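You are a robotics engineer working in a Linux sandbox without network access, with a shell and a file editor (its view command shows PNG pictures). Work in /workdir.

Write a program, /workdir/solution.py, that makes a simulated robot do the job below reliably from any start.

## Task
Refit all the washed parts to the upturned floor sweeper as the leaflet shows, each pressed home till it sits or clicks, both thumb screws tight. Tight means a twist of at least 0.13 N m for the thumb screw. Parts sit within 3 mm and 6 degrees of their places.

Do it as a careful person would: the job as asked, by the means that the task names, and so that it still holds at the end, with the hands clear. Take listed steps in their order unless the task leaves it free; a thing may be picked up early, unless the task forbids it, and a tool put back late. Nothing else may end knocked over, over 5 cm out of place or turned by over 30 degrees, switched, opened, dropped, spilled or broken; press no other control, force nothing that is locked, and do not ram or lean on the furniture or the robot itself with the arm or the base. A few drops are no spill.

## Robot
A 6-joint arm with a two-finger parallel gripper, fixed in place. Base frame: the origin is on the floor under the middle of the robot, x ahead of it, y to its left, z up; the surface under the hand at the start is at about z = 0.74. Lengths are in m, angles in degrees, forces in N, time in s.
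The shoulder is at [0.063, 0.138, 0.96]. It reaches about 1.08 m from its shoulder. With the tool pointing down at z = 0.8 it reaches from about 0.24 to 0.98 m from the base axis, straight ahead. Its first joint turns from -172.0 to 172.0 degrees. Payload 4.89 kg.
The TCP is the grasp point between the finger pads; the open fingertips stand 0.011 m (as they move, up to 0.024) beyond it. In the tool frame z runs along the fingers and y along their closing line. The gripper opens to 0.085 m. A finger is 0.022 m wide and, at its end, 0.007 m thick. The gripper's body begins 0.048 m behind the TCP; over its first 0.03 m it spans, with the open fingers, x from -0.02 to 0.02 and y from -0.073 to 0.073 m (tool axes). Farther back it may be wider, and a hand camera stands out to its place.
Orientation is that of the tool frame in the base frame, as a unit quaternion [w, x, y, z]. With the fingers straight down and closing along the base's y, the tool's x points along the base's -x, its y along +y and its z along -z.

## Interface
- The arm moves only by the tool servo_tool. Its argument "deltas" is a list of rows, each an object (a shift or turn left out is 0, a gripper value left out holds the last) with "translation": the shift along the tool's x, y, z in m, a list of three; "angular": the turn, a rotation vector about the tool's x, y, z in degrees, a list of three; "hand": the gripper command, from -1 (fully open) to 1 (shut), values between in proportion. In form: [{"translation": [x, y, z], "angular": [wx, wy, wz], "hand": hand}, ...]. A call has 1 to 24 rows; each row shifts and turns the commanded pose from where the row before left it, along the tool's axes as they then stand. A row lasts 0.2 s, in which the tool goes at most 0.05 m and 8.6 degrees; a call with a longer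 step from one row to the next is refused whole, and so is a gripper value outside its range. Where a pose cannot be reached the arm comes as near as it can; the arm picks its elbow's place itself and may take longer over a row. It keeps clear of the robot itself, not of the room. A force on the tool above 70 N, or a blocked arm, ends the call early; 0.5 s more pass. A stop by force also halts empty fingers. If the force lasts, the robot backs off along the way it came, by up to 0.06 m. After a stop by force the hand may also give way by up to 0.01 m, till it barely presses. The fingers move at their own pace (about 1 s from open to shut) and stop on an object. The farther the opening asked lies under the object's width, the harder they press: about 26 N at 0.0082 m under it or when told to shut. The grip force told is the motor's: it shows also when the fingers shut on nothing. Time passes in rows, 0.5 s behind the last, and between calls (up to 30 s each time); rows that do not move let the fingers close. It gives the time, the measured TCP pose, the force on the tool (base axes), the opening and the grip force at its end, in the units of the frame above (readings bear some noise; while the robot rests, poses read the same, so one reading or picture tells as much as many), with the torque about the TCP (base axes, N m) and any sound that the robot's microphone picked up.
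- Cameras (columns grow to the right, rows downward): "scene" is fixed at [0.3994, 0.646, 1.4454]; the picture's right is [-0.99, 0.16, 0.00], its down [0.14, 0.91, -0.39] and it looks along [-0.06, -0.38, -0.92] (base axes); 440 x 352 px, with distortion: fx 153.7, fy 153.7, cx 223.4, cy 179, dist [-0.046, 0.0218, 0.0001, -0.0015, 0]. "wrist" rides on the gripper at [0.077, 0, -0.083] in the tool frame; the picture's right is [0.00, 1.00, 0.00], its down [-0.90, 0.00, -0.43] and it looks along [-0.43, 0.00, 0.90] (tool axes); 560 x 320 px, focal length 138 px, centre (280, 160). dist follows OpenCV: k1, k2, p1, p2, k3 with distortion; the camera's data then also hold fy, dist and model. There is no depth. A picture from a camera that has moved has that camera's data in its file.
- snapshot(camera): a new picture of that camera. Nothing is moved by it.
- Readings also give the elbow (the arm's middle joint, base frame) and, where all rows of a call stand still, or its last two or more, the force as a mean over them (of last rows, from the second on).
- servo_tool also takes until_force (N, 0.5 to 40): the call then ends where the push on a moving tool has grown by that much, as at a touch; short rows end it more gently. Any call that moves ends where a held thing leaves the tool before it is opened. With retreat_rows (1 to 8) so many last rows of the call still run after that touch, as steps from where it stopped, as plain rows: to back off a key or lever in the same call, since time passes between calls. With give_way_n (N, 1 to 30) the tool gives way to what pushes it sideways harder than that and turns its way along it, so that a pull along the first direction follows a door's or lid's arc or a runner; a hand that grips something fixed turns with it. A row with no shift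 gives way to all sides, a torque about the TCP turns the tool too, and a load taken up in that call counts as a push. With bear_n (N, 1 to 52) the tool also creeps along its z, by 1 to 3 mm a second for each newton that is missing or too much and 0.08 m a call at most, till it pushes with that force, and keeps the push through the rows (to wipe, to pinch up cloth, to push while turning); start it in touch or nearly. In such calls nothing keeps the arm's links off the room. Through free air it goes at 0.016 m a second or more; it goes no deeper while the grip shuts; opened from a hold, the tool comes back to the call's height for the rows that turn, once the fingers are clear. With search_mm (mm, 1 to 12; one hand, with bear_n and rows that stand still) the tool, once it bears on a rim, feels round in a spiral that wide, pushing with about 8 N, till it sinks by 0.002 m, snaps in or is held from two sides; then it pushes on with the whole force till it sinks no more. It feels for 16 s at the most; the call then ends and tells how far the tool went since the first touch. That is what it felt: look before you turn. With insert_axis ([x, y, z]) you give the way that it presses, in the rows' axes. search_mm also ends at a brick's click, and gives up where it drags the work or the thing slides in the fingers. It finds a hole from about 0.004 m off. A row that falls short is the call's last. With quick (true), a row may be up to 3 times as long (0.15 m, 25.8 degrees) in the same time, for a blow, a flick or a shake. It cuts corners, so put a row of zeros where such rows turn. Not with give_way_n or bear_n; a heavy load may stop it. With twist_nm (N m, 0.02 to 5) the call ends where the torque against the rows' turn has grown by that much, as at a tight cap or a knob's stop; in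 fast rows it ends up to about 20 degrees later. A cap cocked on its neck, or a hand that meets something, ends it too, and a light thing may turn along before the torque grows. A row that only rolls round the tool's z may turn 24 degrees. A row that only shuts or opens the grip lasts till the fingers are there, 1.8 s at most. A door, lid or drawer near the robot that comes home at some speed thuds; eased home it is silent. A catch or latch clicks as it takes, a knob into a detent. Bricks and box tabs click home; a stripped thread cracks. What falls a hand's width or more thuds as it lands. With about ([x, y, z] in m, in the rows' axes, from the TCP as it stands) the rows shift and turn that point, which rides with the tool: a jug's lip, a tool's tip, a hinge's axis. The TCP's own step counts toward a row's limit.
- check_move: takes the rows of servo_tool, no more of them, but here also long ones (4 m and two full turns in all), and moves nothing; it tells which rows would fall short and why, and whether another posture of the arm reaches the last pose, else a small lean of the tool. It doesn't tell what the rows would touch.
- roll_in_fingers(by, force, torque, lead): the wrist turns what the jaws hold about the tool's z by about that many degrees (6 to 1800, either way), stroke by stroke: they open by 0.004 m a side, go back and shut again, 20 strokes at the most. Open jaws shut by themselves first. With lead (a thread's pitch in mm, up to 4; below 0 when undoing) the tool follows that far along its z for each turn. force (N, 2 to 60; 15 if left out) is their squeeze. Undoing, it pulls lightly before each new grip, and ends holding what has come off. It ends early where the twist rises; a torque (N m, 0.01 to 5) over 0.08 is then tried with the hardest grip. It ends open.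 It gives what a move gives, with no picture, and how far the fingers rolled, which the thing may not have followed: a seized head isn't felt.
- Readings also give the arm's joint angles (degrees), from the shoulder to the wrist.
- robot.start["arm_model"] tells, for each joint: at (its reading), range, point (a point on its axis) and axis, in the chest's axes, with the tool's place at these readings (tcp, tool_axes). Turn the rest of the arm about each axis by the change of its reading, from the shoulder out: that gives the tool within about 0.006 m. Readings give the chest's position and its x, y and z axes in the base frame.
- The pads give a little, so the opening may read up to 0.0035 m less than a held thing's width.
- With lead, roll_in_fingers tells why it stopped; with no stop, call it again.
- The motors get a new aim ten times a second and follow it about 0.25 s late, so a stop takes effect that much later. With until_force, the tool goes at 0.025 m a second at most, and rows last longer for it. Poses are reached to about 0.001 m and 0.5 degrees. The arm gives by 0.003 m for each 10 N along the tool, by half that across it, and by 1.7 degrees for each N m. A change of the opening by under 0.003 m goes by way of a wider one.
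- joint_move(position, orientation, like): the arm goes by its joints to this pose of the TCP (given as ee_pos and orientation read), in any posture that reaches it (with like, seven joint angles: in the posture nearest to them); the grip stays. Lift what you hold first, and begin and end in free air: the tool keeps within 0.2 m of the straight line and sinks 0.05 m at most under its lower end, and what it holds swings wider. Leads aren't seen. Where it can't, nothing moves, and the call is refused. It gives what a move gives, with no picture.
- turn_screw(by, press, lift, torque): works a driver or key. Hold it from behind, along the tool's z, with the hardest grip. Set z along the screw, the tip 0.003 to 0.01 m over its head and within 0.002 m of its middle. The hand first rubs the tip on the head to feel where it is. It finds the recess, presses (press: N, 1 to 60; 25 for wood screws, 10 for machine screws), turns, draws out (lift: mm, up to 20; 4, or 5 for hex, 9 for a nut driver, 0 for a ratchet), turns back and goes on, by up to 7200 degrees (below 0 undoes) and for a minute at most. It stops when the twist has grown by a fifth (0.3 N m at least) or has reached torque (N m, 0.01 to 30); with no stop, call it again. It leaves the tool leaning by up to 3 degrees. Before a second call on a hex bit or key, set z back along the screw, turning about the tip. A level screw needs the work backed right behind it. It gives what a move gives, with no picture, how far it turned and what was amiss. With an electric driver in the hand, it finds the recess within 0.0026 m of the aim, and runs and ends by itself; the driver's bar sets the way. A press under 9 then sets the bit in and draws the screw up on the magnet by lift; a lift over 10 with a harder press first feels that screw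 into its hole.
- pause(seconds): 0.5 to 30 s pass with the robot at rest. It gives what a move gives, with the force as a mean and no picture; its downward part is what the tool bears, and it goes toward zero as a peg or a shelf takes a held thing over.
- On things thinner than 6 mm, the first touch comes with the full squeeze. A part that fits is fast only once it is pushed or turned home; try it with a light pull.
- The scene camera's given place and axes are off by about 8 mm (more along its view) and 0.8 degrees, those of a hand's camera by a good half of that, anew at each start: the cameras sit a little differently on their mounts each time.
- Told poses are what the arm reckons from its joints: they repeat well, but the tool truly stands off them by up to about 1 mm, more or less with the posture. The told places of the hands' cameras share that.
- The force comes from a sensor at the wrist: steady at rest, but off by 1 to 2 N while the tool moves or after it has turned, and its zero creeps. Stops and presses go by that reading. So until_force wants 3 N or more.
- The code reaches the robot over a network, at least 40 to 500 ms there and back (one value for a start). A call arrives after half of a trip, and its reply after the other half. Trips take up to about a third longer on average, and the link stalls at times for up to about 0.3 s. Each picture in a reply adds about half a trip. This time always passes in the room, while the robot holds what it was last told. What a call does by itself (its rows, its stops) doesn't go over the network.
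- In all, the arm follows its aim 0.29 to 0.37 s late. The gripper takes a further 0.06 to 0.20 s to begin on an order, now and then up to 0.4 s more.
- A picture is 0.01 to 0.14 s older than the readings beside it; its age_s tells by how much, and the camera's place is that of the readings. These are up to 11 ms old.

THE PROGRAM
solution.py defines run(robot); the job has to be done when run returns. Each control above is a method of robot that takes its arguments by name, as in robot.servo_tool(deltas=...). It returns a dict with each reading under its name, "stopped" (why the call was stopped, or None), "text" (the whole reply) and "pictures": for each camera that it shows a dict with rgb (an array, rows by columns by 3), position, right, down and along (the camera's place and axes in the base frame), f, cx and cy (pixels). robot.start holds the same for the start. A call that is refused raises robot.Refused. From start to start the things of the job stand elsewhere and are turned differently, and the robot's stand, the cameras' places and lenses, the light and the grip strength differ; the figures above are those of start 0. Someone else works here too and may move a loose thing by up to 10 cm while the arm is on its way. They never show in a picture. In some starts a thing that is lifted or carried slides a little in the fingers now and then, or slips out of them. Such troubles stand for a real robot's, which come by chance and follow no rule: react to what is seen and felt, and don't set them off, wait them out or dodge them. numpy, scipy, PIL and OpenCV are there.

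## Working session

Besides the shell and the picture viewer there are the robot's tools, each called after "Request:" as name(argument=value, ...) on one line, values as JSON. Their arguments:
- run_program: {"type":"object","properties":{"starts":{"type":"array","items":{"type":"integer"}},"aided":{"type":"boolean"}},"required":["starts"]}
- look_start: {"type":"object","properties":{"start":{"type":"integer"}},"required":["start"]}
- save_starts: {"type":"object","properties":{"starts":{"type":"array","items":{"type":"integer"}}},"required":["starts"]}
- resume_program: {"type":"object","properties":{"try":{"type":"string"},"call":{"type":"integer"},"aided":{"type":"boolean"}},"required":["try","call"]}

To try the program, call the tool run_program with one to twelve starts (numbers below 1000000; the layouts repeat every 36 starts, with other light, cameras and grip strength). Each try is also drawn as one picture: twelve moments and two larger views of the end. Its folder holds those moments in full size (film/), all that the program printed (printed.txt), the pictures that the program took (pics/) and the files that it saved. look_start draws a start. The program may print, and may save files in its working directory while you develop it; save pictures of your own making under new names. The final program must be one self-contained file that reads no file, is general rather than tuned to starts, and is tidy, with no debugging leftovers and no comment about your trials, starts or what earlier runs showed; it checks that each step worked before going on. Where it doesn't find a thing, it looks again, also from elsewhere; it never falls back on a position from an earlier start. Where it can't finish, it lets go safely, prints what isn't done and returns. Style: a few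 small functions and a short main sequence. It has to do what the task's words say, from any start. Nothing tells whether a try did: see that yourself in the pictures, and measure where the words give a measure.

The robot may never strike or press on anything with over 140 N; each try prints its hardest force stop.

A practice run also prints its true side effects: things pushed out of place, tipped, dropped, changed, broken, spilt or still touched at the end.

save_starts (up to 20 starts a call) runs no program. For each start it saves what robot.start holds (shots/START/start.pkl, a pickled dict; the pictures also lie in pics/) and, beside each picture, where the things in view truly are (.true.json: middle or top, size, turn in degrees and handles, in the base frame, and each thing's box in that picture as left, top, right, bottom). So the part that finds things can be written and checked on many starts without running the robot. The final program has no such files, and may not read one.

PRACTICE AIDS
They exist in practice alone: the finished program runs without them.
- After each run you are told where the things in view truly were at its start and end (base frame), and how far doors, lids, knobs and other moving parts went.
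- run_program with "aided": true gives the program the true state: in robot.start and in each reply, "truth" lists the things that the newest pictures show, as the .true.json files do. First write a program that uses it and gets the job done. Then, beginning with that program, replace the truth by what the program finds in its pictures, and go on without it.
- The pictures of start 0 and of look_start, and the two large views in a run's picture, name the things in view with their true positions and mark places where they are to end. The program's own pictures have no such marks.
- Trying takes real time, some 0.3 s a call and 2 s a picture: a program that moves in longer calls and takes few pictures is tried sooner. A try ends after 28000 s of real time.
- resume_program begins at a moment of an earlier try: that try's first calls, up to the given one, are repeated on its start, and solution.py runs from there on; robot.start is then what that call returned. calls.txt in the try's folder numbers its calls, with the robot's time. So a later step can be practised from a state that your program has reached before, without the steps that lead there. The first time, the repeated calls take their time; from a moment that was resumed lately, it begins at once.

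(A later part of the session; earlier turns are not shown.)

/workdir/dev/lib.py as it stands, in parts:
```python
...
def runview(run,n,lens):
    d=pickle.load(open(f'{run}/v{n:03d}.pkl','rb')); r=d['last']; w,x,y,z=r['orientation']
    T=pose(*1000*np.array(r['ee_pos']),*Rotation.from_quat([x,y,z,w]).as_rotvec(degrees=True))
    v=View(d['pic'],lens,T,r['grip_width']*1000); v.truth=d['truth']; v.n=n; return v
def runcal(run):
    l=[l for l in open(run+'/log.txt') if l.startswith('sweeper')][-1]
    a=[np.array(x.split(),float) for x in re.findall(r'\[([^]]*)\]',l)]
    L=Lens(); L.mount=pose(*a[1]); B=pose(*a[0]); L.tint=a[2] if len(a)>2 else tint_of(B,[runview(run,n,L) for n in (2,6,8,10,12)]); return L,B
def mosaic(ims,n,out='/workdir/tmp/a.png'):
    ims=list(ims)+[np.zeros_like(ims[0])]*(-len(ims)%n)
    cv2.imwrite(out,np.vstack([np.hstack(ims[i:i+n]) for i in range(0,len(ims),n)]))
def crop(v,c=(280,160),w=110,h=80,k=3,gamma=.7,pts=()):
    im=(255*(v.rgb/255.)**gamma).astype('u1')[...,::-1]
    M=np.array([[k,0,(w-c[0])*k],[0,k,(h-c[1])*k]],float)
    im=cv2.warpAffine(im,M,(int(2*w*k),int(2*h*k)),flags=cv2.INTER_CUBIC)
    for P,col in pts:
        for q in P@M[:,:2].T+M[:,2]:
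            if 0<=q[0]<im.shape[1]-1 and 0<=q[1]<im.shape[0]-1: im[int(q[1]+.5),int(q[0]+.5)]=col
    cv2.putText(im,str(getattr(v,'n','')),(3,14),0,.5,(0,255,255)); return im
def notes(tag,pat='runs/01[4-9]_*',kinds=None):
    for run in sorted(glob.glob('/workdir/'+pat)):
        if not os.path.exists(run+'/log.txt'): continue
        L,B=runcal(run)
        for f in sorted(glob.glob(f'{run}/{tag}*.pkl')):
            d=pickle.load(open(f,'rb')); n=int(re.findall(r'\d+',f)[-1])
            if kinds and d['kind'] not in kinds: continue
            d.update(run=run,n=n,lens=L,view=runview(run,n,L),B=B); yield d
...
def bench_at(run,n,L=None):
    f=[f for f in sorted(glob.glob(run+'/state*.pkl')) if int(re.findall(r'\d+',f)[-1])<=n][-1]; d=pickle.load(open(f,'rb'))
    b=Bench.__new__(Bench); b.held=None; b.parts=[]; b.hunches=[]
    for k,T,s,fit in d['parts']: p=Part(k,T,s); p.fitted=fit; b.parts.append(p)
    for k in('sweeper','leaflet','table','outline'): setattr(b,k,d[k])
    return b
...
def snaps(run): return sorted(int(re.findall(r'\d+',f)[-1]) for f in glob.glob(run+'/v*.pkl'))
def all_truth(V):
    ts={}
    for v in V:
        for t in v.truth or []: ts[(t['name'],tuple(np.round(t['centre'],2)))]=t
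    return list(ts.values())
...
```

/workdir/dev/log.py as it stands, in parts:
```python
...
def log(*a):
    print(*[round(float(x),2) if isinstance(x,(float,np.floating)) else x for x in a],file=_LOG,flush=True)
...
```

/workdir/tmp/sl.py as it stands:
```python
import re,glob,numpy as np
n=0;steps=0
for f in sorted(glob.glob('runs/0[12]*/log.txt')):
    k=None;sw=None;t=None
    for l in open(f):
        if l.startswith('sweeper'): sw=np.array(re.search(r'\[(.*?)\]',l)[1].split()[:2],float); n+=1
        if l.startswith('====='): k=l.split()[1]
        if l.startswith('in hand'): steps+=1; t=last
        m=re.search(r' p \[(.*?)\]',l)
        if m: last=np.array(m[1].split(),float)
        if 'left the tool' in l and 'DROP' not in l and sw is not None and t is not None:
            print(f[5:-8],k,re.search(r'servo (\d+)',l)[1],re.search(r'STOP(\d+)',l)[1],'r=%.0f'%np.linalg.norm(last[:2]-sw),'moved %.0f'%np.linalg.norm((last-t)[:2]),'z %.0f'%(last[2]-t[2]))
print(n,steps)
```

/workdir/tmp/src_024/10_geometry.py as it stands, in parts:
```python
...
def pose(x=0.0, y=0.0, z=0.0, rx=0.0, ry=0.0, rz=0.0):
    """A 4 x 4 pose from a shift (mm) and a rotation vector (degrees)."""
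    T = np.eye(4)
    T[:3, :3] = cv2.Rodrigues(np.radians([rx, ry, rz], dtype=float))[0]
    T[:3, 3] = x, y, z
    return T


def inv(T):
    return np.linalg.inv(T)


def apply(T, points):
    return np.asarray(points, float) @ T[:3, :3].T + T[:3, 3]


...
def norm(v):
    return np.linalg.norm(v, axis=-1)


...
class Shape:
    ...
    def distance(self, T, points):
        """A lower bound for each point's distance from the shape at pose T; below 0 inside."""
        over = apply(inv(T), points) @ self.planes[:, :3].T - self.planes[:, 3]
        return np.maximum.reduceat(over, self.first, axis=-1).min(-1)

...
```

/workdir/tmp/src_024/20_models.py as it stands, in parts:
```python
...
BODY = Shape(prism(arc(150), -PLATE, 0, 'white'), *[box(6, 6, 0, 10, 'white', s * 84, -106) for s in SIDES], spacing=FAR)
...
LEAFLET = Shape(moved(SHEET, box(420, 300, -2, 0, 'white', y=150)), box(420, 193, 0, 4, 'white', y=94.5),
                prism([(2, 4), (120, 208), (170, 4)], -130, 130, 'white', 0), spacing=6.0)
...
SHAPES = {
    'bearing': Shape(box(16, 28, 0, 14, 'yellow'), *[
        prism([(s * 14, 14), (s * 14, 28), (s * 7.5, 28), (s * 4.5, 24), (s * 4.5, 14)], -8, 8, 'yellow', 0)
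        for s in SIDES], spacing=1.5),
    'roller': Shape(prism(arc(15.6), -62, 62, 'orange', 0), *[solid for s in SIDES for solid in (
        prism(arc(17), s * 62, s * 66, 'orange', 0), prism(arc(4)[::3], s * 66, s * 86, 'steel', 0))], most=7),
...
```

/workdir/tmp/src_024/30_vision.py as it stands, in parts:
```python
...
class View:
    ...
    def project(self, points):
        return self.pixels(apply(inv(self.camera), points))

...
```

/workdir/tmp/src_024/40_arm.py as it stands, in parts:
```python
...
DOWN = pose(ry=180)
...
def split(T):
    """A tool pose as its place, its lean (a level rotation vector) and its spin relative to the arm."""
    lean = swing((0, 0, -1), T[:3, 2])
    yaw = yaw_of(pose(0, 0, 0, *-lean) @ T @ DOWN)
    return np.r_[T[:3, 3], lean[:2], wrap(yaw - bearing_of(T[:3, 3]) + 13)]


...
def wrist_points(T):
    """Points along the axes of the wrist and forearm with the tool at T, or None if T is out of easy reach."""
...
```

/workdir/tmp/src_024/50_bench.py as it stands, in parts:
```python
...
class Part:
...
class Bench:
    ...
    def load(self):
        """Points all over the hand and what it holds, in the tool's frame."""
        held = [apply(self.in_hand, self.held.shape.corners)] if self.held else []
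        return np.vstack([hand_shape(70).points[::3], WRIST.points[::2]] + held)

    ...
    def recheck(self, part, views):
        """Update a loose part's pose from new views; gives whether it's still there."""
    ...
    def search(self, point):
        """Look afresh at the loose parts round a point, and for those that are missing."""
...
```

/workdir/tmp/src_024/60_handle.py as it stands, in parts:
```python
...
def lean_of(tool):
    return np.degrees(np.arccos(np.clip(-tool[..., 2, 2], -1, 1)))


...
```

```bash
cd /workdir && sed -i "s/and 'DROP' not in l/and 'STOP' in l/" tmp/sl.py && python3 tmp/sl.py; ./trb 024_start81 1 4 10; n=$(./trb 024_start81 1 1 0 | grep -o '#[0-9]*' | tr -d '#'); ./show runs/024_start81 $(grep snap runs/024_start81/log.txt | grep -o '#[0-9]*' | tr -d '#' | awk -v n=$n '$1>n' | head -3)
```

```text
013_start8 roller 24 8 r=463 moved 73 z 92
013_start8 caster 6 5 r=128 moved 529 z 89
015_start11 lid 24 19 r=131 moved 399 z 97
015_start11 screw 22 14 r=143 moved 245 z 104
015_start11 screw 17 1 r=354 moved 172 z 109
015_start3 wheel 14 2 r=305 moved 1 z 57
015_start8 filter 24 17 r=160 moved 326 z 96
016_start1 bearing 21 14 r=359 moved 283 z 60
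017_start8 wiper 16 8 r=175 moved 74 z 98
017_start8 wiper 9 9 r=325 moved 0 z 35
018_start10 guard 24 11 r=429 moved 129 z 90
018_start10 guard 6 2 r=461 moved 1 z 54
018_start6 guard 2 2 r=295 moved 102 z 9
018_start6 cup 24 20 r=127 moved 377 z 99
018_start6 cup 4 4 r=474 moved 1 z 54
019_start11 guard 17 5 r=312 moved 3 z 91
019_start11 wiper 4 4 r=277 moved 1 z 56
019_start11 brush 6 1 r=321 moved 1 z 55
019_start21 screw 6 1 r=281 moved 1 z 55
019_start29 wiper 24 8 r=357 moved 46 z 98
019_start29 filter 6 2 r=368 moved 0 z 55
019_start29 wheel 6 1 r=290 moved 1 z 55
019_start3 battery 4 4 r=415 moved 2 z 56
019_start3 battery 22 17 r=468 moved 315 z 99
019_start3 battery 4 4 r=511 moved 1 z 55
019_start3 cover 4 4 r=262 moved 1 z 56
019_start8 cover 6 4 r=290 moved 0 z 3
020_start26 wiper 17 8 r=203 moved 97 z 97
020_start26 brush 24 11 r=196 moved 162 z 110
020_start33 wiper 6 1 r=479 moved 1 z 55
020_start33 filter 4 4 r=451 moved 1 z 55
020_start33 filter 24 22 r=188 moved 273 z 96
020_start33 filter 6 1 r=251 moved 0 z 56
020_start33 brush 23 12 r=145 moved 198 z 110
020_start42 wheel 4 4 r=448 moved 1 z 54
020_start42 wheel 6 1 r=448 moved 1 z 54
020_start46 wheel 23 13 r=216 moved 159 z 110
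020_start51 wiper 20 7 r=177 moved 34 z 97
020_start54 bearing 23 20 r=89 moved 386 z 90
020_start54 guard 18 16 r=9 moved 295 z 90
020_start54 lid 23 15 r=128 moved 281 z 98
020_start54 wheel 24 7 r=344 moved 35 z 110
021_start65 guard 6 1 r=325 moved 3 z 40
021_start65 wiper 24 9 r=329 moved 76 z 98
021_start65 lid 24 20 r=121 moved 423 z 98
024_start65 cover 4 4 r=254 moved 0 z 55
024_start65 wheel 23 7 r=351 moved 38 z 110
024_start73 battery 6 1 r=273 moved 1 z 55
024_start75 roller 24 9 r=280 moved 45 z 84
024_start75 cup 4 4 r=224 moved 0 z 54
024_start75 cup 6 1 r=224 moved 0 z 54
024_start76 battery 4 4 r=255 moved 1 z 55
024_start76 filter 19 11 r=190 moved 180 z 97
024_start78 cover 2 1 r=187 moved 111 z 15
024_start78 cover 2 1 r=191 moved 91 z 8
77 1398
 #248 2 p [232.4 352.6 785.5] F [-0.1 -0.4 -0.3] w 23.7 
in hand 0.25 0.03
 #249 4 p [232. 352.5 840.6] F [0.5 -0.2 -1.] w 23.7 
 #251 8 p [284.8 378.3 885.9] F [1.2 -0.5 0.1] w 0.0 DROP: left the tool {heard: thud}
TROUBLE it slipped out of the fingers
 #252 6 p [284.5 378.5 911.5] F [1.3 -0.6 -0.6] w 0.0 
 #253 20 p [306.1 377.2 929.9] F [-4. 1.4 -2.2] w 85.3 
 #255 15 p [278.6 370.4 929.7] F [0. 0.3 -0.4] w 85.3 
 #257 15 p [271.9 397.9 929.6] F [4.4 -1.8 1.2] w 85.3 
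recheck screw 0.0 [0. 0. 0. 0. 0. 0.] TRUE [-205.9 165.1 16.] yaw 40.5 tilt 0 foot -62
===== screw [74.07 538.68 740. 0. -0. -10.08]
 #259 23 p [74.5 538.4 854.6] F [-3. 1.6 -1.3] w 85.3 
```

View /workdir/tmp/a.png

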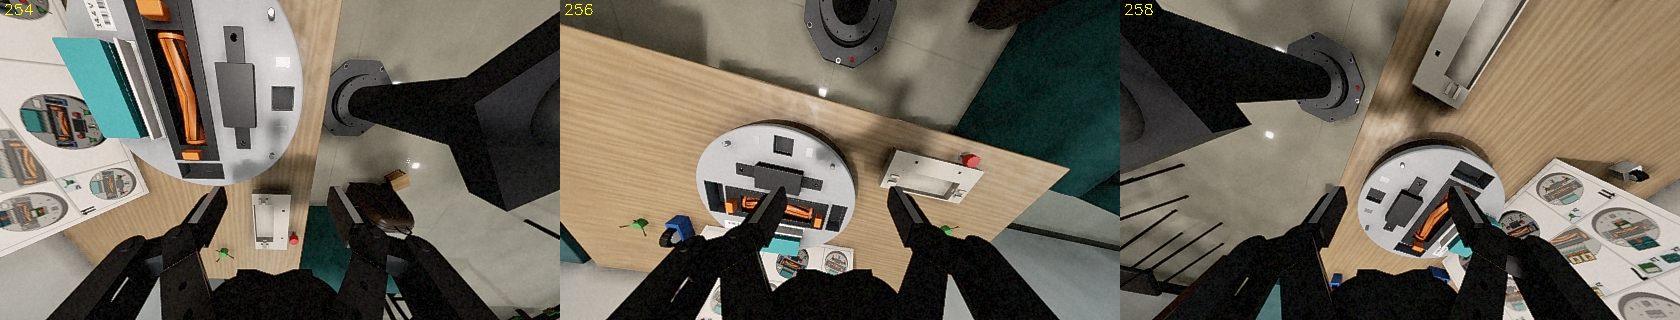

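```bash
cd /workdir && cat dev/lib.py; cat dev/t_close.py; cat two; echo 79; ./ev 024_start79 bearing | grep -E "recheck|found|TROUBLE" ; echo 78; ./ev 024_start78 cover | grep -E "recheck|found|TROUBLE" | head -14; echo 77; ./ev 024_start77 guard | grep -E "recheck|found|TROUBLE|grip"; echo 75; ./ev 024_start75 bearing 1,200| grep -E "recheck|found|TROUBLE|grip|nudge" | head -24
```

```text
import glob,pickle,sys,json,time,os
src='\n\n'.join(open(f).read() for f in sorted(glob.glob('/workdir/src/*.py')))
open('/workdir/tmp/_all.py','w').write(src)
exec(compile(src,'/workdir/tmp/_all.py','exec'))
np.set_printoptions(precision=2,suppress=True,linewidth=170)
NAMES={'roller bearing':'bearing','brush roller':'roller','battery pack':'battery','battery cover':'cover','pleated filter':'filter','wheel unit':'wheel','corner brush':'brush','thumb screw':'screw','roller guard':'guard','wiper strip':'wiper','front caster':'caster','dust cup':'cup','dust cup lid':'lid'}
def vec(T): return np.r_[T[:3,3],turn_of(T)]
def mkview(d,mount):
    t=d['told']
    v=View(dict(rgb=d['rgb'],right=t[:3,0],down=t[:3,1],along=t[:3,2],position=t[:3,3]/1000,f=d['f'],cx=280,cy=160),mount,d['tool'],d.get('opening',85.))
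    v.tag=d.get('tag'); v.truth=d.get('truth'); return v
def true_pose(t):
    k=NAMES.get(t['name'])
    if k is None or t['tilt']>4: return k,None
    c=np.array(t['centre'])*1000
    T=pose(c[0],c[1],c[2] if k=='roller' else t['foot_top_z'][0]*1000,rz=t['yaw'])
    if k=='brush': T=T@pose(y=6)
    return k,T
def surveys():
    for f in sorted(glob.glob('/workdir/runs/009_*/survey.pkl')):
        d=pickle.load(open(f,'rb')); d['name']=f.split('/')[-2]; L=Lens(); L.mount=d['mount']; d['lens']=L; d['views']=[mkview(v,L) for v in d['views']]; L.tint=tint_of(d['body'],d['views'][:6])
        yield d
def log(*a):
    if os.environ.get('V'): print(*[round(float(x),2) if isinstance(x,(float,np.floating)) else x for x in a])
import re
def runview(run,n,lens):
    d=pickle.load(open(f'{run}/v{n:03d}.pkl','rb')); r=d['last']; w,x,y,z=r['orientation']
    T=pose(*1000*np.array(r['ee_pos']),*Rotation.from_quat([x,y,z,w]).as_rotvec(degrees=True))
    v=View(d['pic'],lens,T,r['grip_width']*1000); v.truth=d['truth']; v.n=n; return v
def runcal(run):
    l=[l for l in open(run+'/log.txt') if l.startswith('sweeper')][-1]
    a=[np.array(x.split(),float) for x in re.findall(r'\[([^]]*)\]',l)]
    L=Lens(); L.mount=pose(*a[1]); B=pose(*a[0]); L.tint=a[2] if len(a)>2 else tint_of(B,[runview(run,n,L) for n in (2,6,8,10,12)]); return L,B
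def mosaic(ims,n,out='/workdir/tmp/a.png'):
    ims=list(ims)+[np.zeros_like(ims[0])]*(-len(ims)%n)
    cv2.imwrite(out,np.vstack([np.hstack(ims[i:i+n]) for i in range(0,len(ims),n)]))
def crop(v,c=(280,160),w=110,h=80,k=3,gamma=.7,pts=()):
    im=(255*(v.rgb/255.)**gamma).astype('u1')[...,::-1]
    M=np.array([[k,0,(w-c[0])*k],[0,k,(h-c[1])*k]],float)
    im=cv2.warpAffine(im,M,(int(2*w*k),int(2*h*k)),flags=cv2.INTER_CUBIC)
    for P,col in pts:
        for q in P@M[:,:2].T+M[:,2]:
            if 0<=q[0]<im.shape[1]-1 and 0<=q[1]<im.shape[0]-1: im[int(q[1]+.5),int(q[0]+.5)]=col
    cv2.putText(im,str(getattr(v,'n','')),(3,14),0,.5,(0,255,255)); return im
def notes(tag,pat='runs/01[4-9]_*',kinds=None):
    for run in sorted(glob.glob('/workdir/'+pat)):
        if not os.path.exists(run+'/log.txt'): continue
        L,B=runcal(run)
        for f in sorted(glob.glob(f'{run}/{tag}*.pkl')):
            d=pickle.load(open(f,'rb')); n=int(re.findall(r'\d+',f)[-1])
            if kinds and d['kind'] not in kinds: continue
            d.update(run=run,n=n,lens=L,view=runview(run,n,L),B=B); yield d
def edges(v,shape,T,others=()): return visible_edges(shape,T,v,others)[1]
def bench_at(run,n,L=None):
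    f=[f for f in sorted(glob.glob(run+'/state*.pkl')) if int(re.findall(r'\d+',f)[-1])<=n][-1]; d=pickle.load(open(f,'rb'))
    b=Bench.__new__(Bench); b.held=None; b.parts=[]; b.hunches=[]
    for k,T,s,fit in d['parts']: p=Part(k,T,s); p.fitted=fit; b.parts.append(p)
    for k in('sweeper','leaflet','table','outline'): setattr(b,k,d[k])
    return b
def true_of(v,kind,T):
    ts=[t for t in v.truth or [] if NAMES.get(t['name'])==kind]
    return min(ts,key=lambda t:norm(np.array(t['centre'])*1000-T[:3,3])) if ts else None
def snaps(run): return sorted(int(re.findall(r'\d+',f)[-1]) for f in glob.glob(run+'/v*.pkl'))
def all_truth(V):
    ts={}
    for v in V:
        for t in v.truth or []: ts[(t['name'],tuple(np.round(t['centre'],2)))]=t
    return list(ts.values())
def truth(*a): return ''
NAMES['roller holder']='tray'
def err(p,ts):
    k=p.kind; ts=[t for t in ts if NAMES.get(t['name'])==k]
    if not ts: return None
    t=min(ts,key=lambda t:norm(np.array(t['centre'])*1000-p.centre)); c=SHAPES[k].corners; mid=(c.min(0)+c.max(0))/2
    e=apply(inv(p.T),np.array(t['centre'])*1000)-mid
    if k=='brush': e=np.array([norm(e[:2]+mid[:2])-6,0,e[2]])
    if k=='tray': e=e*(1,.5,0)
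    yaw=0 if k in('screw','brush') or t['tilt']>30 and k!='roller' else wrap(t['yaw']-yaw_of(p.T),180)
    return e,yaw,np.degrees(np.arccos(np.clip(p.T[2,2],-1,1)))-(t['tilt'] if k!='roller' or t['tilt']<9 else 0)
def odd(p,ts,lim=2.6):
    r=err(p,ts)
    if r is None: return f'| {p.kind}? {p.score:.2f}' if p.doubt>-.15 else ''
    e,y,t=r
    return f'| {p.kind} {p.score:.2f} {e.round().astype(int)} y{y:.0f} t{t:.0f}' if norm(e)>lim or abs(y)>1.5*lim or abs(t)>lim or p.doubt>-.08 else ''
from dev.lib import *
# re-run the inspect fit on logged close views; print errors against truth
from collections import defaultdict
res=defaultdict(list); t0=time.time()
for run in sorted(glob.glob('runs/'+sys.argv[2]))[int(sys.argv[1])::2]:
  for d in notes('close',run,sys.argv[3:]):
    v=d['view']; k=d['kind']; n=d['n']
    V=[runview(run,m,d['lens']) for m in snaps(run) if n-3<=m<n]+[v]
    t=true_of(v,k,d['T'])
    if not t or norm(np.array(t['centre'])*1000-d['T'][:3,3])>45: continue
    b=bench_at(run,n); me=min([p for p in b.parts if p.kind==k and not p.fitted],key=lambda p:norm(p.T[:3,3]-d['T'][:3,3]),default=Part(k,d['T']))
    me.T=d['T']; b.recheck(me,V); o=odd(me,[t])
    res[run[-7:]].append((norm(err(me,[t])[0]),me.score,o and o+f' #{n}'))
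for r,l in res.items(): print(r,f'mean {np.mean([x[0] for x in l]):.1f} score {np.mean([x[1] for x in l]):.2f}',*[x[2] for x in l])
print('s each',round((time.time()-t0)/sum(map(len,res.values())),1))
#!/bin/bash
s=$1; shift; ./py $s 0 "$@" > tmp/s0.txt 2>&1 &  ./py $s 1 "$@" > tmp/s1.txt 2>&1; wait; cat tmp/s0.txt tmp/s1.txt | tr -s ' '
79
recheck bearing 1.12 [-0.9 -0.22 -0. -0. 0. 0.1] TRUE [1.2 0.8 14] yaw -0.2 tilt 0 foot -62
TROUBLE it slipped out of the fingers
recheck bearing 0.99 [-4.1 -26 14 27 111 111] TRUE [1.1 -0. 14] yaw 2.8 tilt 90 foot -62
recheck bearing 1.13 [-0.96 -0. -0.73 -0. 0.65 -0.] TRUE [1.9 0. 15] yaw 2.2 tilt 90 foot -62
recheck bearing 1.36 [-13 14 21 27 -112 112] TRUE [-1.1 -0.8 14] yaw 1.0 tilt 90 foot -62
recheck bearing 1.24 [0.46 0. -1.64 0. 0.13 -0.] 
recheck bearing 1.13 [-1. 13 14 90 -0.95 -0.95] TRUE [1.2 0. 13] yaw 1.3 tilt 90 foot -62
recheck bearing 1.14 [0.02 0.67 -0. -0. 0. -0.66] TRUE [0.4 -1. 14] yaw 0.7 tilt 180 foot -62
recheck bearing 1.05 [0.33 -0.21 28 -179 2.3 0.] TRUE [0.9 -1.4 14] yaw 1.7 tilt 0 foot -62
recheck bearing 1.1 [0. -1.45 28 -0. 179 4.3] TRUE [0. 0.5 15] yaw -23 tilt 90 foot -62
TROUBLE it slipped out of the fingers
recheck bearing 0.0 [-0. 0. 0. -0. -0. 0.] TRUE [28 -84 8.] yaw -14 tilt 90 foot -62
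found 0 bearing 1.03 [236 698 740 -0. -0. 142] TRUE [-3. 0.3 8.] yaw 22 tilt 90 foot -62
recheck bearing 1.05 [9. -0.06 8. 0.96 -90 0.96] TRUE [0. 0.6 12] yaw -15 tilt 90 foot -62
TROUBLE it slipped out of the fingers
recheck bearing 0.0 [0. 0. 0. 0. 0. -0.] TRUE [104 11 14] yaw -16 tilt 0 foot -62
found 0 bearing 1.34 [329 780 740 -0. -0. 167] TRUE [1.6 0.1 14] yaw 1.0 tilt 0 foot -62
recheck bearing 1.01 [0.33 0.74 0. 0. -0. 2.44] TRUE [1.3 -0.7 14] yaw -1.4 tilt 0 foot -62
78
recheck cover 1.24 [0.88 0.47 0. 0. -0. 0.06] TRUE [-0.4 2.4 7.] yaw 0.6 tilt 0 foot -62
TROUBLE it slipped out of the fingers
recheck cover 0.8 [-15 31 0. -0. -0. -2.8] TRUE [-1.2 -0.4 18] yaw 1.8 tilt 165 foot -71
recheck cover 0.73 [-0.19 -0.38 -0. 0. 0. -0.79] TRUE [-1. 0. 18] yaw 2.6 tilt 165 foot -71
TROUBLE it slipped out of the fingers
recheck cover 0.91 [35 -6.59 -0. 0. -0. 2.17] 
recheck cover 0.68 [-3.5 -1.49 0. -0. 0. -5.93] 
TROUBLE it slipped out of the fingers
recheck cover 0.82 [-23 -0.49 0. 0. -0. 7.85] TRUE [1.3 1.7 7.] yaw -3.5 tilt 180 foot -62
recheck cover 0.75 [2.37 0.62 -0. 0. 0. -3.18] TRUE [-1.2 1. 7.] yaw -0.3 tilt 180 foot -62
TROUBLE something is in the way of the fingers
recheck cover 0.84 [-1.04 -0.1 0. -0. 0. 0.12] 
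recheck cover 0.69 [3.93 -1.34 0. -0. -0. -3.72] 
recheck cover 0.96 [21 2.28 -0. 0. 0. 3.06] TRUE [-0.8 0.1 7.] yaw 0.2 tilt 180 foot -62
77
recheck guard 1.22 [0.11 0.89 -0. 0. -0. 0.05] TRUE [1.5 0.4 13] yaw -0.2 tilt 0 foot -62
grip guard 0.05 True [0. -0. 21 0. -0. 180] [0. 16 -8. -0. -0. 180]
TROUBLE it slipped out of the fingers
recheck guard 0.63 [-5.22 3.85 0. -0. 0. 0.86] TRUE [1.3 1. 15] yaw -0.3 tilt 4 foot -1
recheck guard 0.53 [0.15 0.2 0. 0. 0. -0.04] TRUE [1.2 0.8 15] yaw -0.3 tilt 4 foot -1
grip guard 114 False [0. -0. 21 0. -0. 180] [853 159 740 0. 0. 90]
TROUBLE it slipped out of the fingers
recheck guard 0.88 [-23 23 33 14 -0.29 9.29] TRUE [2. 1.6 13] yaw 0.3 tilt 19 foot -43
recheck guard 0.95 [0.85 1.59 0.26 5.3 -1.05 0.33] TRUE [1.4 1.2 13] yaw 0.3 tilt 19 foot -43
grip guard 127 True [6. -0. 21 0. -0. 180] [0. 16 -8. -0. -0. 180]
TROUBLE the fingers missed it
recheck guard 0.06 [1.57 -10 -32 -19 3.54 5.38] TRUE [-29 -16 62] yaw 13 tilt 38 foot -55
75
recheck bearing 1.39 [-0.6 0.13 0. -0. -0. 0.15] TRUE [0.3 -0.3 14] yaw 0.2 tilt 0 foot -62
grip bearing 0.04 True [3.5 0. 43 0. -0. 0.] [-79 16 -30 0. -0. 0.]
TROUBLE it slipped out of the fingers
recheck bearing 0.94 [12 2.57 -23 16 -2.37 -28] TRUE [0.3 -3.2 11] yaw -1.1 tilt 0 foot -28
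recheck bearing 1.01 [-0.12 -5.56 -2.19 -10 0.24 0.65] TRUE [0.3 -0.3 13] yaw -1.8 tilt 0 foot -28
grip bearing 203 False [3.5 -0. 43 0. -0. 180] [123 805 740 0. 0. 180]
TROUBLE something is in the way of the fingers
recheck bearing 0.9 [-0.41 -2.39 1.18 -6.36 1.38 0.67] TRUE [0.5 0.7 12] yaw -2.6 tilt 0 foot -28
recheck bearing 0.6 [0.55 -0.57 26 0.64 -3.15 -0.29] TRUE [-0.9 1.1 -14] yaw -2.3 tilt 0 foot -28
grip bearing 109 False [-0. 0. 32 0. -0. 0.] [123 805 740 0. 0. 0.]
TROUBLE the fingers missed it
recheck bearing 0.93 [-2.07 0.29 -0.06 -162 7.58 -24] TRUE [-2.8 2.9 13] yaw 5.4 tilt 0 foot -28
recheck bearing 0.79 [0.25 14 12 -4.97 -119 132] TRUE [2.3 0.7 12] yaw 1.7 tilt 0 foot -28
grip bearing 448 False [0. 12 24 -31 -31 -85] [123 805 740 -0. -0. -135]
TROUBLE something is in the way of the fingers
recheck bearing 0.89 [-0.07 0.33 -0.41 -1.06 -2.26 -0.12] TRUE [2.9 0.1 12] yaw 4.0 tilt 0 foot -28
recheck bearing 1.13 [2.55 1.08 0.11 -0.38 1.64 18] TRUE [-0.3 -1. 12] yaw -1.0 tilt 0 foot -28
grip bearing 418 False [0. 12 24 -31 -31 -85] [123 805 740 -0. -0. -135]
TROUBLE something is in the way of the fingers
recheck bearing 0.88 [0.45 -0.44 0.83 -4.63 -1.92 2.12] TRUE [-0.4 -1.5 11] yaw 0.4 tilt 0 foot -28
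recheck bearing 1.01 [-0.48 1.4 -2.32 11 2.15 -2.79] TRUE [-0.4 -0.2 13] yaw -1.3 tilt 0 foot -28
grip bearing 448 False [-2.66 19 14 -89 7.85 -7.85] [111 805 754 69 69 69]
TROUBLE something is in the way of the fingers
recheck bearing 0.89 [0.23 -12 13 -88 -0.08 2.19] TRUE [-0.3 -0.1 12] yaw -2.7 tilt 0 foot -28
```

```bash
cd /workdir && cat > dev/t_odd.py <<'E'
from dev.lib import *
# the close looks at parts that did not simply stand upright on the table
def cases(kinds=None,pat='runs/0[12]*'):
  out=[]
  for run in sorted(glob.glob(pat)):
    if not glob.glob(run+'/close*') or not any(l.startswith('sweeper') for l in open(run+'/log.txt')): continue
    seen=[]
    for d in notes('close',run,kinds):
        v=d['view']; k=d['kind']; n=d['n']
        V=[runview(run,m,d['lens']) for m in snaps(run) if n-3<=m<n]+[v]
        ts=[t for t in all_truth(V) if NAMES.get(t['name'])==k]
        t=min(ts,key=lambda t:norm(np.array(t['centre'])*1000-d['T'][:3,3]),default=None)
        if not t or len(V)<2 or norm(np.array(t['centre'])*1000-d['T'][:3,3])>45: continue
        c=np.array(t['centre'])*1000
        if any(norm(c-s)<2 for s in seen): continue
        seen.append(c)
        if (t['tilt']<3 or k=='roller') and t['foot_top_z'][0]<.765: continue
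        out.append((run,n,k,d['T'],[x.n for x in V],t))
  return out
if __name__=='__main__':
    C=cases(); pickle.dump(C,open('tmp/odd.pkl','wb'))
    from collections import Counter
    print(Counter(c[2] for c in C))
E
./py dev/t_odd.py; cat > dev/t_odd2.py <<'E'
from dev.lib import *
C=[c for c in pickle.load(open('tmp/odd.pkl','rb')) if c[2] in sys.argv[2:] or len(sys.argv)<3][int(sys.argv[1])::2]
bad=0;t0=time.time()
for run,n,k,T,ns,t in C:
    L,_=runcal(run); V=[runview(run,m,L) for m in ns]
    b=bench_at(run,n); me=min([p for p in b.parts if p.kind==k and not p.fitted],key=lambda p:norm(p.T[:3,3]-T[:3,3]),default=Part(k,T))
    me.T=T; me.moves=1; b.recheck(me,V); e,y,tt=err(me,[t])
    if norm(e)>4 or abs(tt)>12: bad+=1; print(run[5:].replace('start',''),n,k,f"{me.score:.2f} e{norm(e):.0f} tilt {t['tilt']+tt:.0f} true {t['tilt']} z {t['centre'][2]}")
print(bad,'of',len(C),round((time.time()-t0)/len(C),1),'s')
E
./two dev/t_odd2.py
```

```text
Counter({'screw': 21, 'brush': 14, 'filter': 13, 'bearing': 12, 'cover': 9, 'wiper': 8, 'guard': 7, 'roller': 5, 'lid': 5, 'battery': 3, 'cup': 2, 'caster': 1})
015_11 386 screw 0.75 e4 tilt 90 true 62 z 0.749
016_31 152 wiper 0.63 e8 tilt 0 true 0 z 0.808
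018_6 236 wiper 1.14 e1 tilt 103 true 90 z 0.746
018_6 527 lid 1.19 e14 tilt 0 true 167 z 0.76
018_6 583 lid 1.26 e14 tilt 0 true 167 z 0.76
024_66 405 brush 0.76 e3 tilt 66 true 180 z 0.751
024_66 538 brush 0.80 e1 tilt 66 true 180 z 0.751
024_66 584 brush 1.12 e1 tilt 66 true 173 z 0.814
024_72 357 filter 0.11 e29 tilt 0 true 5 z 0.76
024_76 258 filter 0.40 e39 tilt 0 true 0 z 0.792
024_76 304 filter 0.35 e38 tilt 0 true 0 z 0.792
024_76 397 filter 0.35 e37 tilt 0 true 0 z 0.792
024_76 429 filter 0.35 e38 tilt 0 true 0 z 0.792
024_78 270 cover 0.73 e11 tilt 0 true 165 z 0.758
024_78 321 cover 0.96 e1 tilt 0 true 180 z 0.747
024_78 400 cover 1.02 e2 tilt 0 true 180 z 0.747
024_78 519 cover 1.13 e2 tilt 0 true 180 z 0.747
024_78 577 cover 1.22 e6 tilt 0 true 171 z 0.815
024_79 66 bearing 1.36 e1 tilt 180 true 90 z 0.754
19 of 50 2.6 s
015_11 328 screw 1.51 e12 tilt 0 true 62 z 0.749
017_24 329 screw 1.06 e14 tilt 65 true 164 z 0.82
018_6 262 wiper 1.09 e1 tilt 103 true 90 z 0.746
018_6 487 lid 1.15 e14 tilt 0 true 166 z 0.76
018_6 542 lid 1.06 e14 tilt 0 true 167 z 0.76
018_6 598 lid 1.27 e14 tilt 0 true 167 z 0.76
024_66 419 brush 0.90 e2 tilt 66 true 180 z 0.751
024_66 551 brush 0.73 e1 tilt 66 true 180 z 0.751
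024_72 276 filter 0.12 e16 tilt 0 true 6 z 0.76
024_76 288 filter 0.38 e34 tilt 0 true 0 z 0.792
024_76 367 filter 0.37 e37 tilt 0 true 0 z 0.792
024_76 413 filter 0.37 e37 tilt 0 true 0 z 0.792
024_76 445 filter 0.36 e37 tilt 0 true 0 z 0.792
024_78 299 cover 0.74 e2 tilt 0 true 180 z 0.747
024_78 360 cover 1.12 e2 tilt 0 true 180 z 0.747
024_78 480 cover 1.10 e2 tilt 0 true 180 z 0.747
024_78 559 cover 1.02 e2 tilt 0 true 180 z 0.747
024_79 92 bearing 1.16 e2 tilt 180 true 90 z 0.754
18 of 50 1.7 s
```

```bash
cd /workdir && cat > dev/v_odd.py <<'E'
from dev.lib import *
C=pickle.load(open('tmp/odd.pkl','rb')); ims=[]
for a in sys.argv[1:]:
    r,n=a.split(':'); r=r.replace('_','_start')
    run,n,k,T,ns,t=[c for c in C if c[0].endswith(r) and c[1]==int(n)][0]
    L,_=runcal(run)
    for m in ns:
        v=runview(run,m,L); w=60 if SHAPES[k].reach>45 else 30
        ims.append(crop(v,v.project(np.array(t['centre'])*1000),w,w,120/w))
mosaic(ims,6)
E
./py dev/v_odd.py 024_78:321 024_78:360 018_6:527 024_66:405 024_66:419 024_66:584 024_79:66 024_79:92 015_11:328
```

```text
(no output)
```

View /workdir/tmp/a.png

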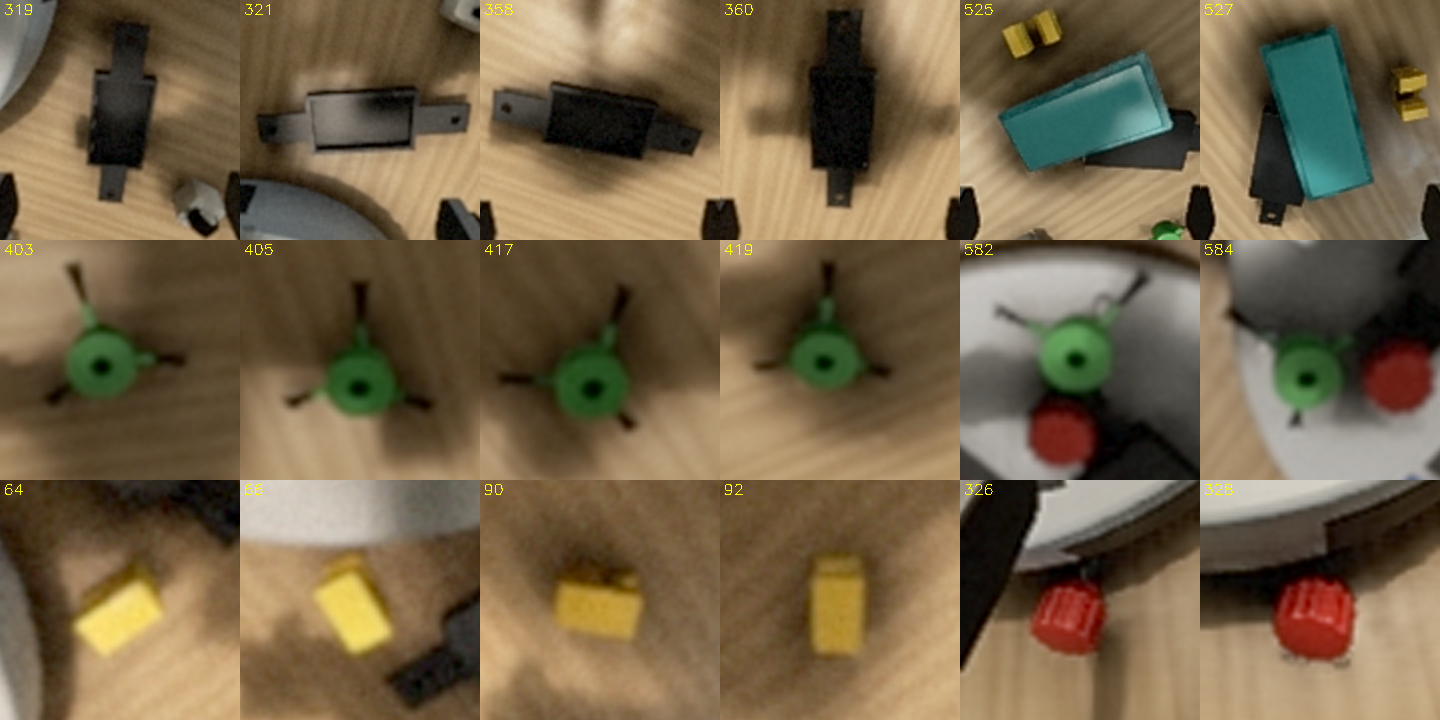

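```bash
cd /workdir && grep -h -B12 "leant on" runs/018_start6/log.txt runs/024_start73/log.txt | grep -E "leant|^grip|=====" | cut -c1-260; cat > tmp/c.py <<'E'
from dev.lib import *
for run in ('runs/018_start6','runs/024_start66','runs/024_start73','runs/020_start33'):
    for l in open(run+'/log.txt'):
        A=lambda:[np.array(x.split(),float) for x in re.findall(r'\[([-\d. e]*)\]',l)]
        if l.startswith('====='): T=pose(*A()[0]); k=l.split()[1]; fresh=True
        if l.startswith('recheck') and fresh: T=T@pose(*A()[0]); fresh=False
        if l.startswith('grip'): G=pose(*A()[0])@DOWN; goal=pose(*A()[1])
        if 'leant on' in l or ('in the way' in l and '33' in run):
            if 'leant' not in l: l=last
            n=int(re.search(r'#(\d+)',l)[1]); b=bench_at(run,n)
            p=np.array(re.search(r' p \[(.*?)\]',l)[1].split(),float)
            tool=min((T@G,goal@G),key=lambda t:norm(t[:2,3]-p[:2])).copy(); tool[:3,3]=p; w=wrist_points(tool)
            if w is None: print(run,n,'none'); continue
            d=[(round(float(s.distance(P,w).min())),kk,int(s.distance(P,w).argmin())) for kk,s,P in [('body',BODY,b.sweeper),('leaf',LEAFLET,b.leaflet)]+[(q.kind,q.shape,q.T) for q in b.parts]]
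            print(run,n,k,'lean',round(lean_of(tool)),'low',(w[7:,2].min()-740).round(),w[7:,2].argmin()+7,sorted(d)[:3])
        if ' p [' in l: last=l
E
./py tmp/c.py
```

```text
grip caster 195.2 False [ -0.   -14.2   31.92  39.04 -39.04  83.72] [389.03 735.14 740.     0.     0.     0.  ]
  #723 servo 12 {'until_force': 4} p [392.5 723.2 793. ] F [-0.1  0.6 -0.2] w 29.9 g 40.9 STOP12: the arm was blocked (forearm on something outside) {'the forearm leant on something, up to 85 N': '', 'hardest press of base, trunk or arm so far': '84 N'}
grip caster 215.17 False [  0.    19.05  24.07 -46.72  46.72  80.93] [ 262.14  743.74  740.     -0.     -0.   -135.  ]
  #443 servo 12 {'until_force': 4} p [276.4 731.2 785.5] F [ 0.  -0.1 -0.7] w 30.0 g 38.1 STOP12: the arm was blocked (forearm on something outside) {'the forearm leant on something, up to 81 N': '', 'heard': 'pop, snap', 'hardest press of base, trunk or arm sTraceback (most recent call last):
  File "/workdir/tmp/c.py", line 6, in <module>
    if l.startswith('recheck') and fresh: T=T@pose(*A()[0]); fresh=False
                                   ^^^^^
NameError: name 'fresh' is not defined
```

```bash
cd /workdir && sed -i 's/^for run in/fresh=False\nfor run in/' tmp/c.py && ./py tmp/c.py
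```

```text
runs/018_start6 723 caster lean 50 low 127.0 13 [(66, 'body', 13), (94, 'caster', 0), (102, 'wiper', 9)]
runs/024_start66 422 brush lean 56 low 131.0 13 [(47, 'screw', 13), (49, 'wheel', 13), (52, 'guard', 13)]
runs/024_start66 436 brush lean 56 low 130.0 13 [(46, 'screw', 13), (48, 'wheel', 13), (51, 'guard', 13)]
runs/024_start66 450 brush lean 56 low 118.0 13 [(36, 'wheel', 13), (39, 'guard', 13), (43, 'screw', 13)]
runs/024_start66 451 brush lean 56 low 133.0 13 [(49, 'screw', 13), (50, 'wheel', 13), (54, 'guard', 13)]
runs/024_start66 472 brush lean 56 low 127.0 13 [(43, 'screw', 13), (55, 'guard', 12), (56, 'body', 13)]
runs/024_start66 473 brush lean 56 low 126.0 13 [(42, 'screw', 13), (54, 'guard', 12), (55, 'body', 13)]
runs/024_start66 474 brush lean 56 low 175.0 13 [(84, 'wheel', 2), (91, 'screw', 13), (95, 'body', 1)]
runs/024_start73 443 caster lean 60 low 160.0 13 [(73, 'lid', 4), (76, 'body', 3), (78, 'cup', 4)]
runs/020_start33 315 cover lean 0 low 276.0 7 [(107, 'brush', 0), (116, 'tray', 0), (121, 'cover', 0)]
runs/020_start33 524 brush lean 56 low 173.0 13 [(37, 'wheel', 0), (41, 'body', 0), (50, 'guard', 1)]
runs/020_start33 539 brush lean 56 low 176.0 13 [(39, 'wheel', 0), (41, 'body', 0), (49, 'guard', 1)]
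runs/020_start33 554 brush lean 56 low 176.0 13 [(39, 'wheel', 0), (42, 'body', 0), (50, 'guard', 1)]
runs/020_start33 569 brush lean 56 low 177.0 13 [(40, 'wheel', 0), (42, 'body', 0), (49, 'guard', 1)]
```

```bash
cd /workdir && cat > solution.py <<'E'
import pickle
def run(robot):
    s=robot.start
    pickle.dump({k:v for k,v in s.items()},open('start.pkl','wb'))
    print({k:s[k] for k in ('ee_pos','orientation','joint angles','elbow')})
    robot.snapshot(camera='scene')
E
sed -n 440,445p runs/024_start73/calls.txt; ./py - <<'E'
import pickle,glob
s=pickle.load(open(sorted(glob.glob('/workdir/shots/*/start.pkl'))[0],'rb')); print(s['arm_model'])
E
```

```text
440 1106.0 s servo_tool
441 1111.6 s servo_tool
442 1113.0 s servo_tool
443 1116.7 s servo_tool
444 1118.0 s servo_tool
445 1119.3 s servo_tool
{'at': [-1.24, -0.95, 0.0, 100.4, 99.45, 89.99, -1.27], 'range': [[-170.0, 170.0], [-95.0, 112.0], [0.0, 0.0], [2.0, 164.0], [-66.0, 273.0], [-170.0, 170.0], [-175.0, 175.0]], 'point': [[0.06, 0.0, 0.0], [0.063, 0.138, 0.0], [0.063, 0.138, 0.0], [0.0531, 0.0072, 0.4249], [0.4397, -0.0012, 0.3606], [0.4425, 0.1257, 0.3606], [0.5425, 0.1236, 0.2606]], 'axis': [[0.0, 0.0, 1.0], [0.0217, 0.9998, 0.0], [0.0, 0.0, 0.0], [0.0217, 0.9998, 0.0], [-0.0217, -0.9998, 0.0], [-0.9998, 0.0217, 0.0], [0.0, 0.0001, -1.0]], 'slides': [False, False, False, False, False, False, False], 'tcp': [0.5425, 0.1236, 0.1185], 'tool_axes': [[-1.0, -0.0004, 0.0], [-0.0004, 1.0, 0.0001], [0.0, 0.0001, -1.0]]}
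```

Request:
resume_program(try="024_start73", call=443, aided=true)

```text
start 73: the program ran to its end; ended at 1117 s after 1 calls; force stops 0; side effects: sweeper caster is still touched; picture: runs/025_start73/film.png
truly, at the start (base frame, m): floor sweeper body middle [0.394, 0.401, 0.776], turned -43.0 degrees; roller bearing middle [0.447, 0.856, 0.754], turned 102.0 degrees; roller bearing middle [0.364, 0.823, 0.754], turned 119.0 degrees; brush roller middle [0.16, 0.556, 0.762], turned -45.0 degrees; battery pack middle [0.329, 0.889, 0.758], turned -120.0 degrees; battery cover middle [0.228, 0.605, 0.747], turned -51.0 degrees; pleated filter middle [0.709, 0.109, 0.757], turned 124.0 degrees; pleated filter middle [0.038, 0.662, 0.757], turned -46.0 degrees; wheel unit middle [0.724, 0.3, 0.769], turned -42.0 degrees; corner brush middle [0.228, 0.864, 0.751], turned -46.0 degrees; thumb screw middle [0.238, 0.74, 0.756], turned -120.0 degrees; wheel unit middle [0.789, 0.423, 0.769], turned -54.0 degrees; corner brush middle [0.898, 0.302, 0.751], turned -103.0 degrees; thumb screw middle [0.262, 0.656, 0.756], turned -117.0 degrees; roller guard middle [0.601, 0.083, 0.753], turned 127.0 degrees; wiper strip middle [0.567, 0.231, 0.753], turned -44.0 degrees
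truly, at the end (base frame, m): floor sweeper body middle [0.392, 0.397, 0.776], turned -43.0 degrees; battery cover middle [0.35, 0.352, 0.809], turned -43.0 degrees; wheel unit middle [0.724, 0.3, 0.769], turned -42.0 degrees; corner brush middle [0.228, 0.864, 0.751], turned -46.0 degrees; wheel unit middle [0.789, 0.423, 0.769], turned -54.0 degrees; corner brush middle [0.898, 0.302, 0.751], turned -103.0 degrees; thumb screw middle [0.302, 0.396, 0.813], turned -87.0 degrees; roller guard middle [0.402, 0.409, 0.807], turned 137.0 degrees; front caster middle [0.263, 0.744, 0.78], turned 135.0 degrees; dust cup lid middle [0.461, 0.472, 0.817], turned -43.0 degrees; roller holder middle [0.148, 0.544, 0.753], turned -46.0 degrees; leaflet middle [0.634, 0.647, 0.873], turned -33.0 degrees
{'ee_pos': [0.2765, 0.7313, 0.7857], 'orientation': [-0.459, 0.326, 0.803, 0.196], 'joint angles': [46.8, 53.1, 0.0, 90.3, 146.9, 30.1, 93.0], 'elbow': [0.288, 0.252, 1.215]}
```

```bash
cd /workdir && cat > tmp/c2.py <<'E'
from dev.lib import *
s=pickle.load(open(sorted(glob.glob('/workdir/shots/*/start.pkl'))[0],'rb')); m=s['arm_model']
def fk(q):
    T=np.eye(4); P=[]
    for a,a0,p,ax in zip(q,m['at'],m['point'],m['axis']):
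        p=np.array(p)*1000+(0,0,960); P.append(apply(T,p)); T=T@pose(*p,*np.array(ax)*(a-a0))@pose(*-p)
    return np.array(P+[apply(T,np.array(m['tcp'])*1000+(0,0,960))])
print(fk([46.8, 53.1, 0.0, 90.3, 146.9, 30.1, 93.0]))
w,x,y,z=[-0.459, 0.326, 0.803, 0.196]
T=pose(276.5,731.3,785.7,*Rotation.from_quat([x,y,z,w]).as_rotvec(degrees=True)); W=wrist_points(T); print(W[[0,6,7,13,14,20,21]])
b=bench_at('runs/024_start73',443); print(apply(inv(b.sweeper),W[[0,6,7,13,14,20,21]]))
E
./py tmp/c2.py; ls runs/025_start73 runs/025_start73/film
```

```text
[[  60.      0.    960.  ]
 [ -40.61   94.5   960.  ]
 [ -40.61   94.5   960.  ]
 [ 287.51  252.54 1215.15]
 [ 447.55  422.93  900.48]
 [ 355.06  509.86  900.48]
 [ 362.41  644.11  856.58]
 [ 275.77  731.43  785.44]]
[[338.64 668.68 836.89]
 [439.17 567.38 919.71]
 [423.94 582.73 907.16]
 [338.47 491.82 899.71]
 [355.56 510.   901.2 ]
 [471.41 401.09 901.2 ]
 [453.19 418.21 901.2 ]]
[[-223.51  162.16   35.03]
 [ -80.9   157.16  117.85]
 [-102.51  157.91  105.3 ]
 [-102.53   33.14   97.82]
 [-102.53   58.09   99.32]
 [  56.47   58.06   99.33]
 [  31.47   58.06   99.33]]
runs/025_start73:
calls.txt
film
film.png
pics
printed.txt
solution.py
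start.pkl

runs/025_start73/film:
00_0s.png
01_46s.png
02_79s.png
03_158s.png
04_226s.png
05_284s.png
06_398s.png
07_495s.png
08_691s.png
09_950s.png
10_1058s.png
11_1117s.png
```

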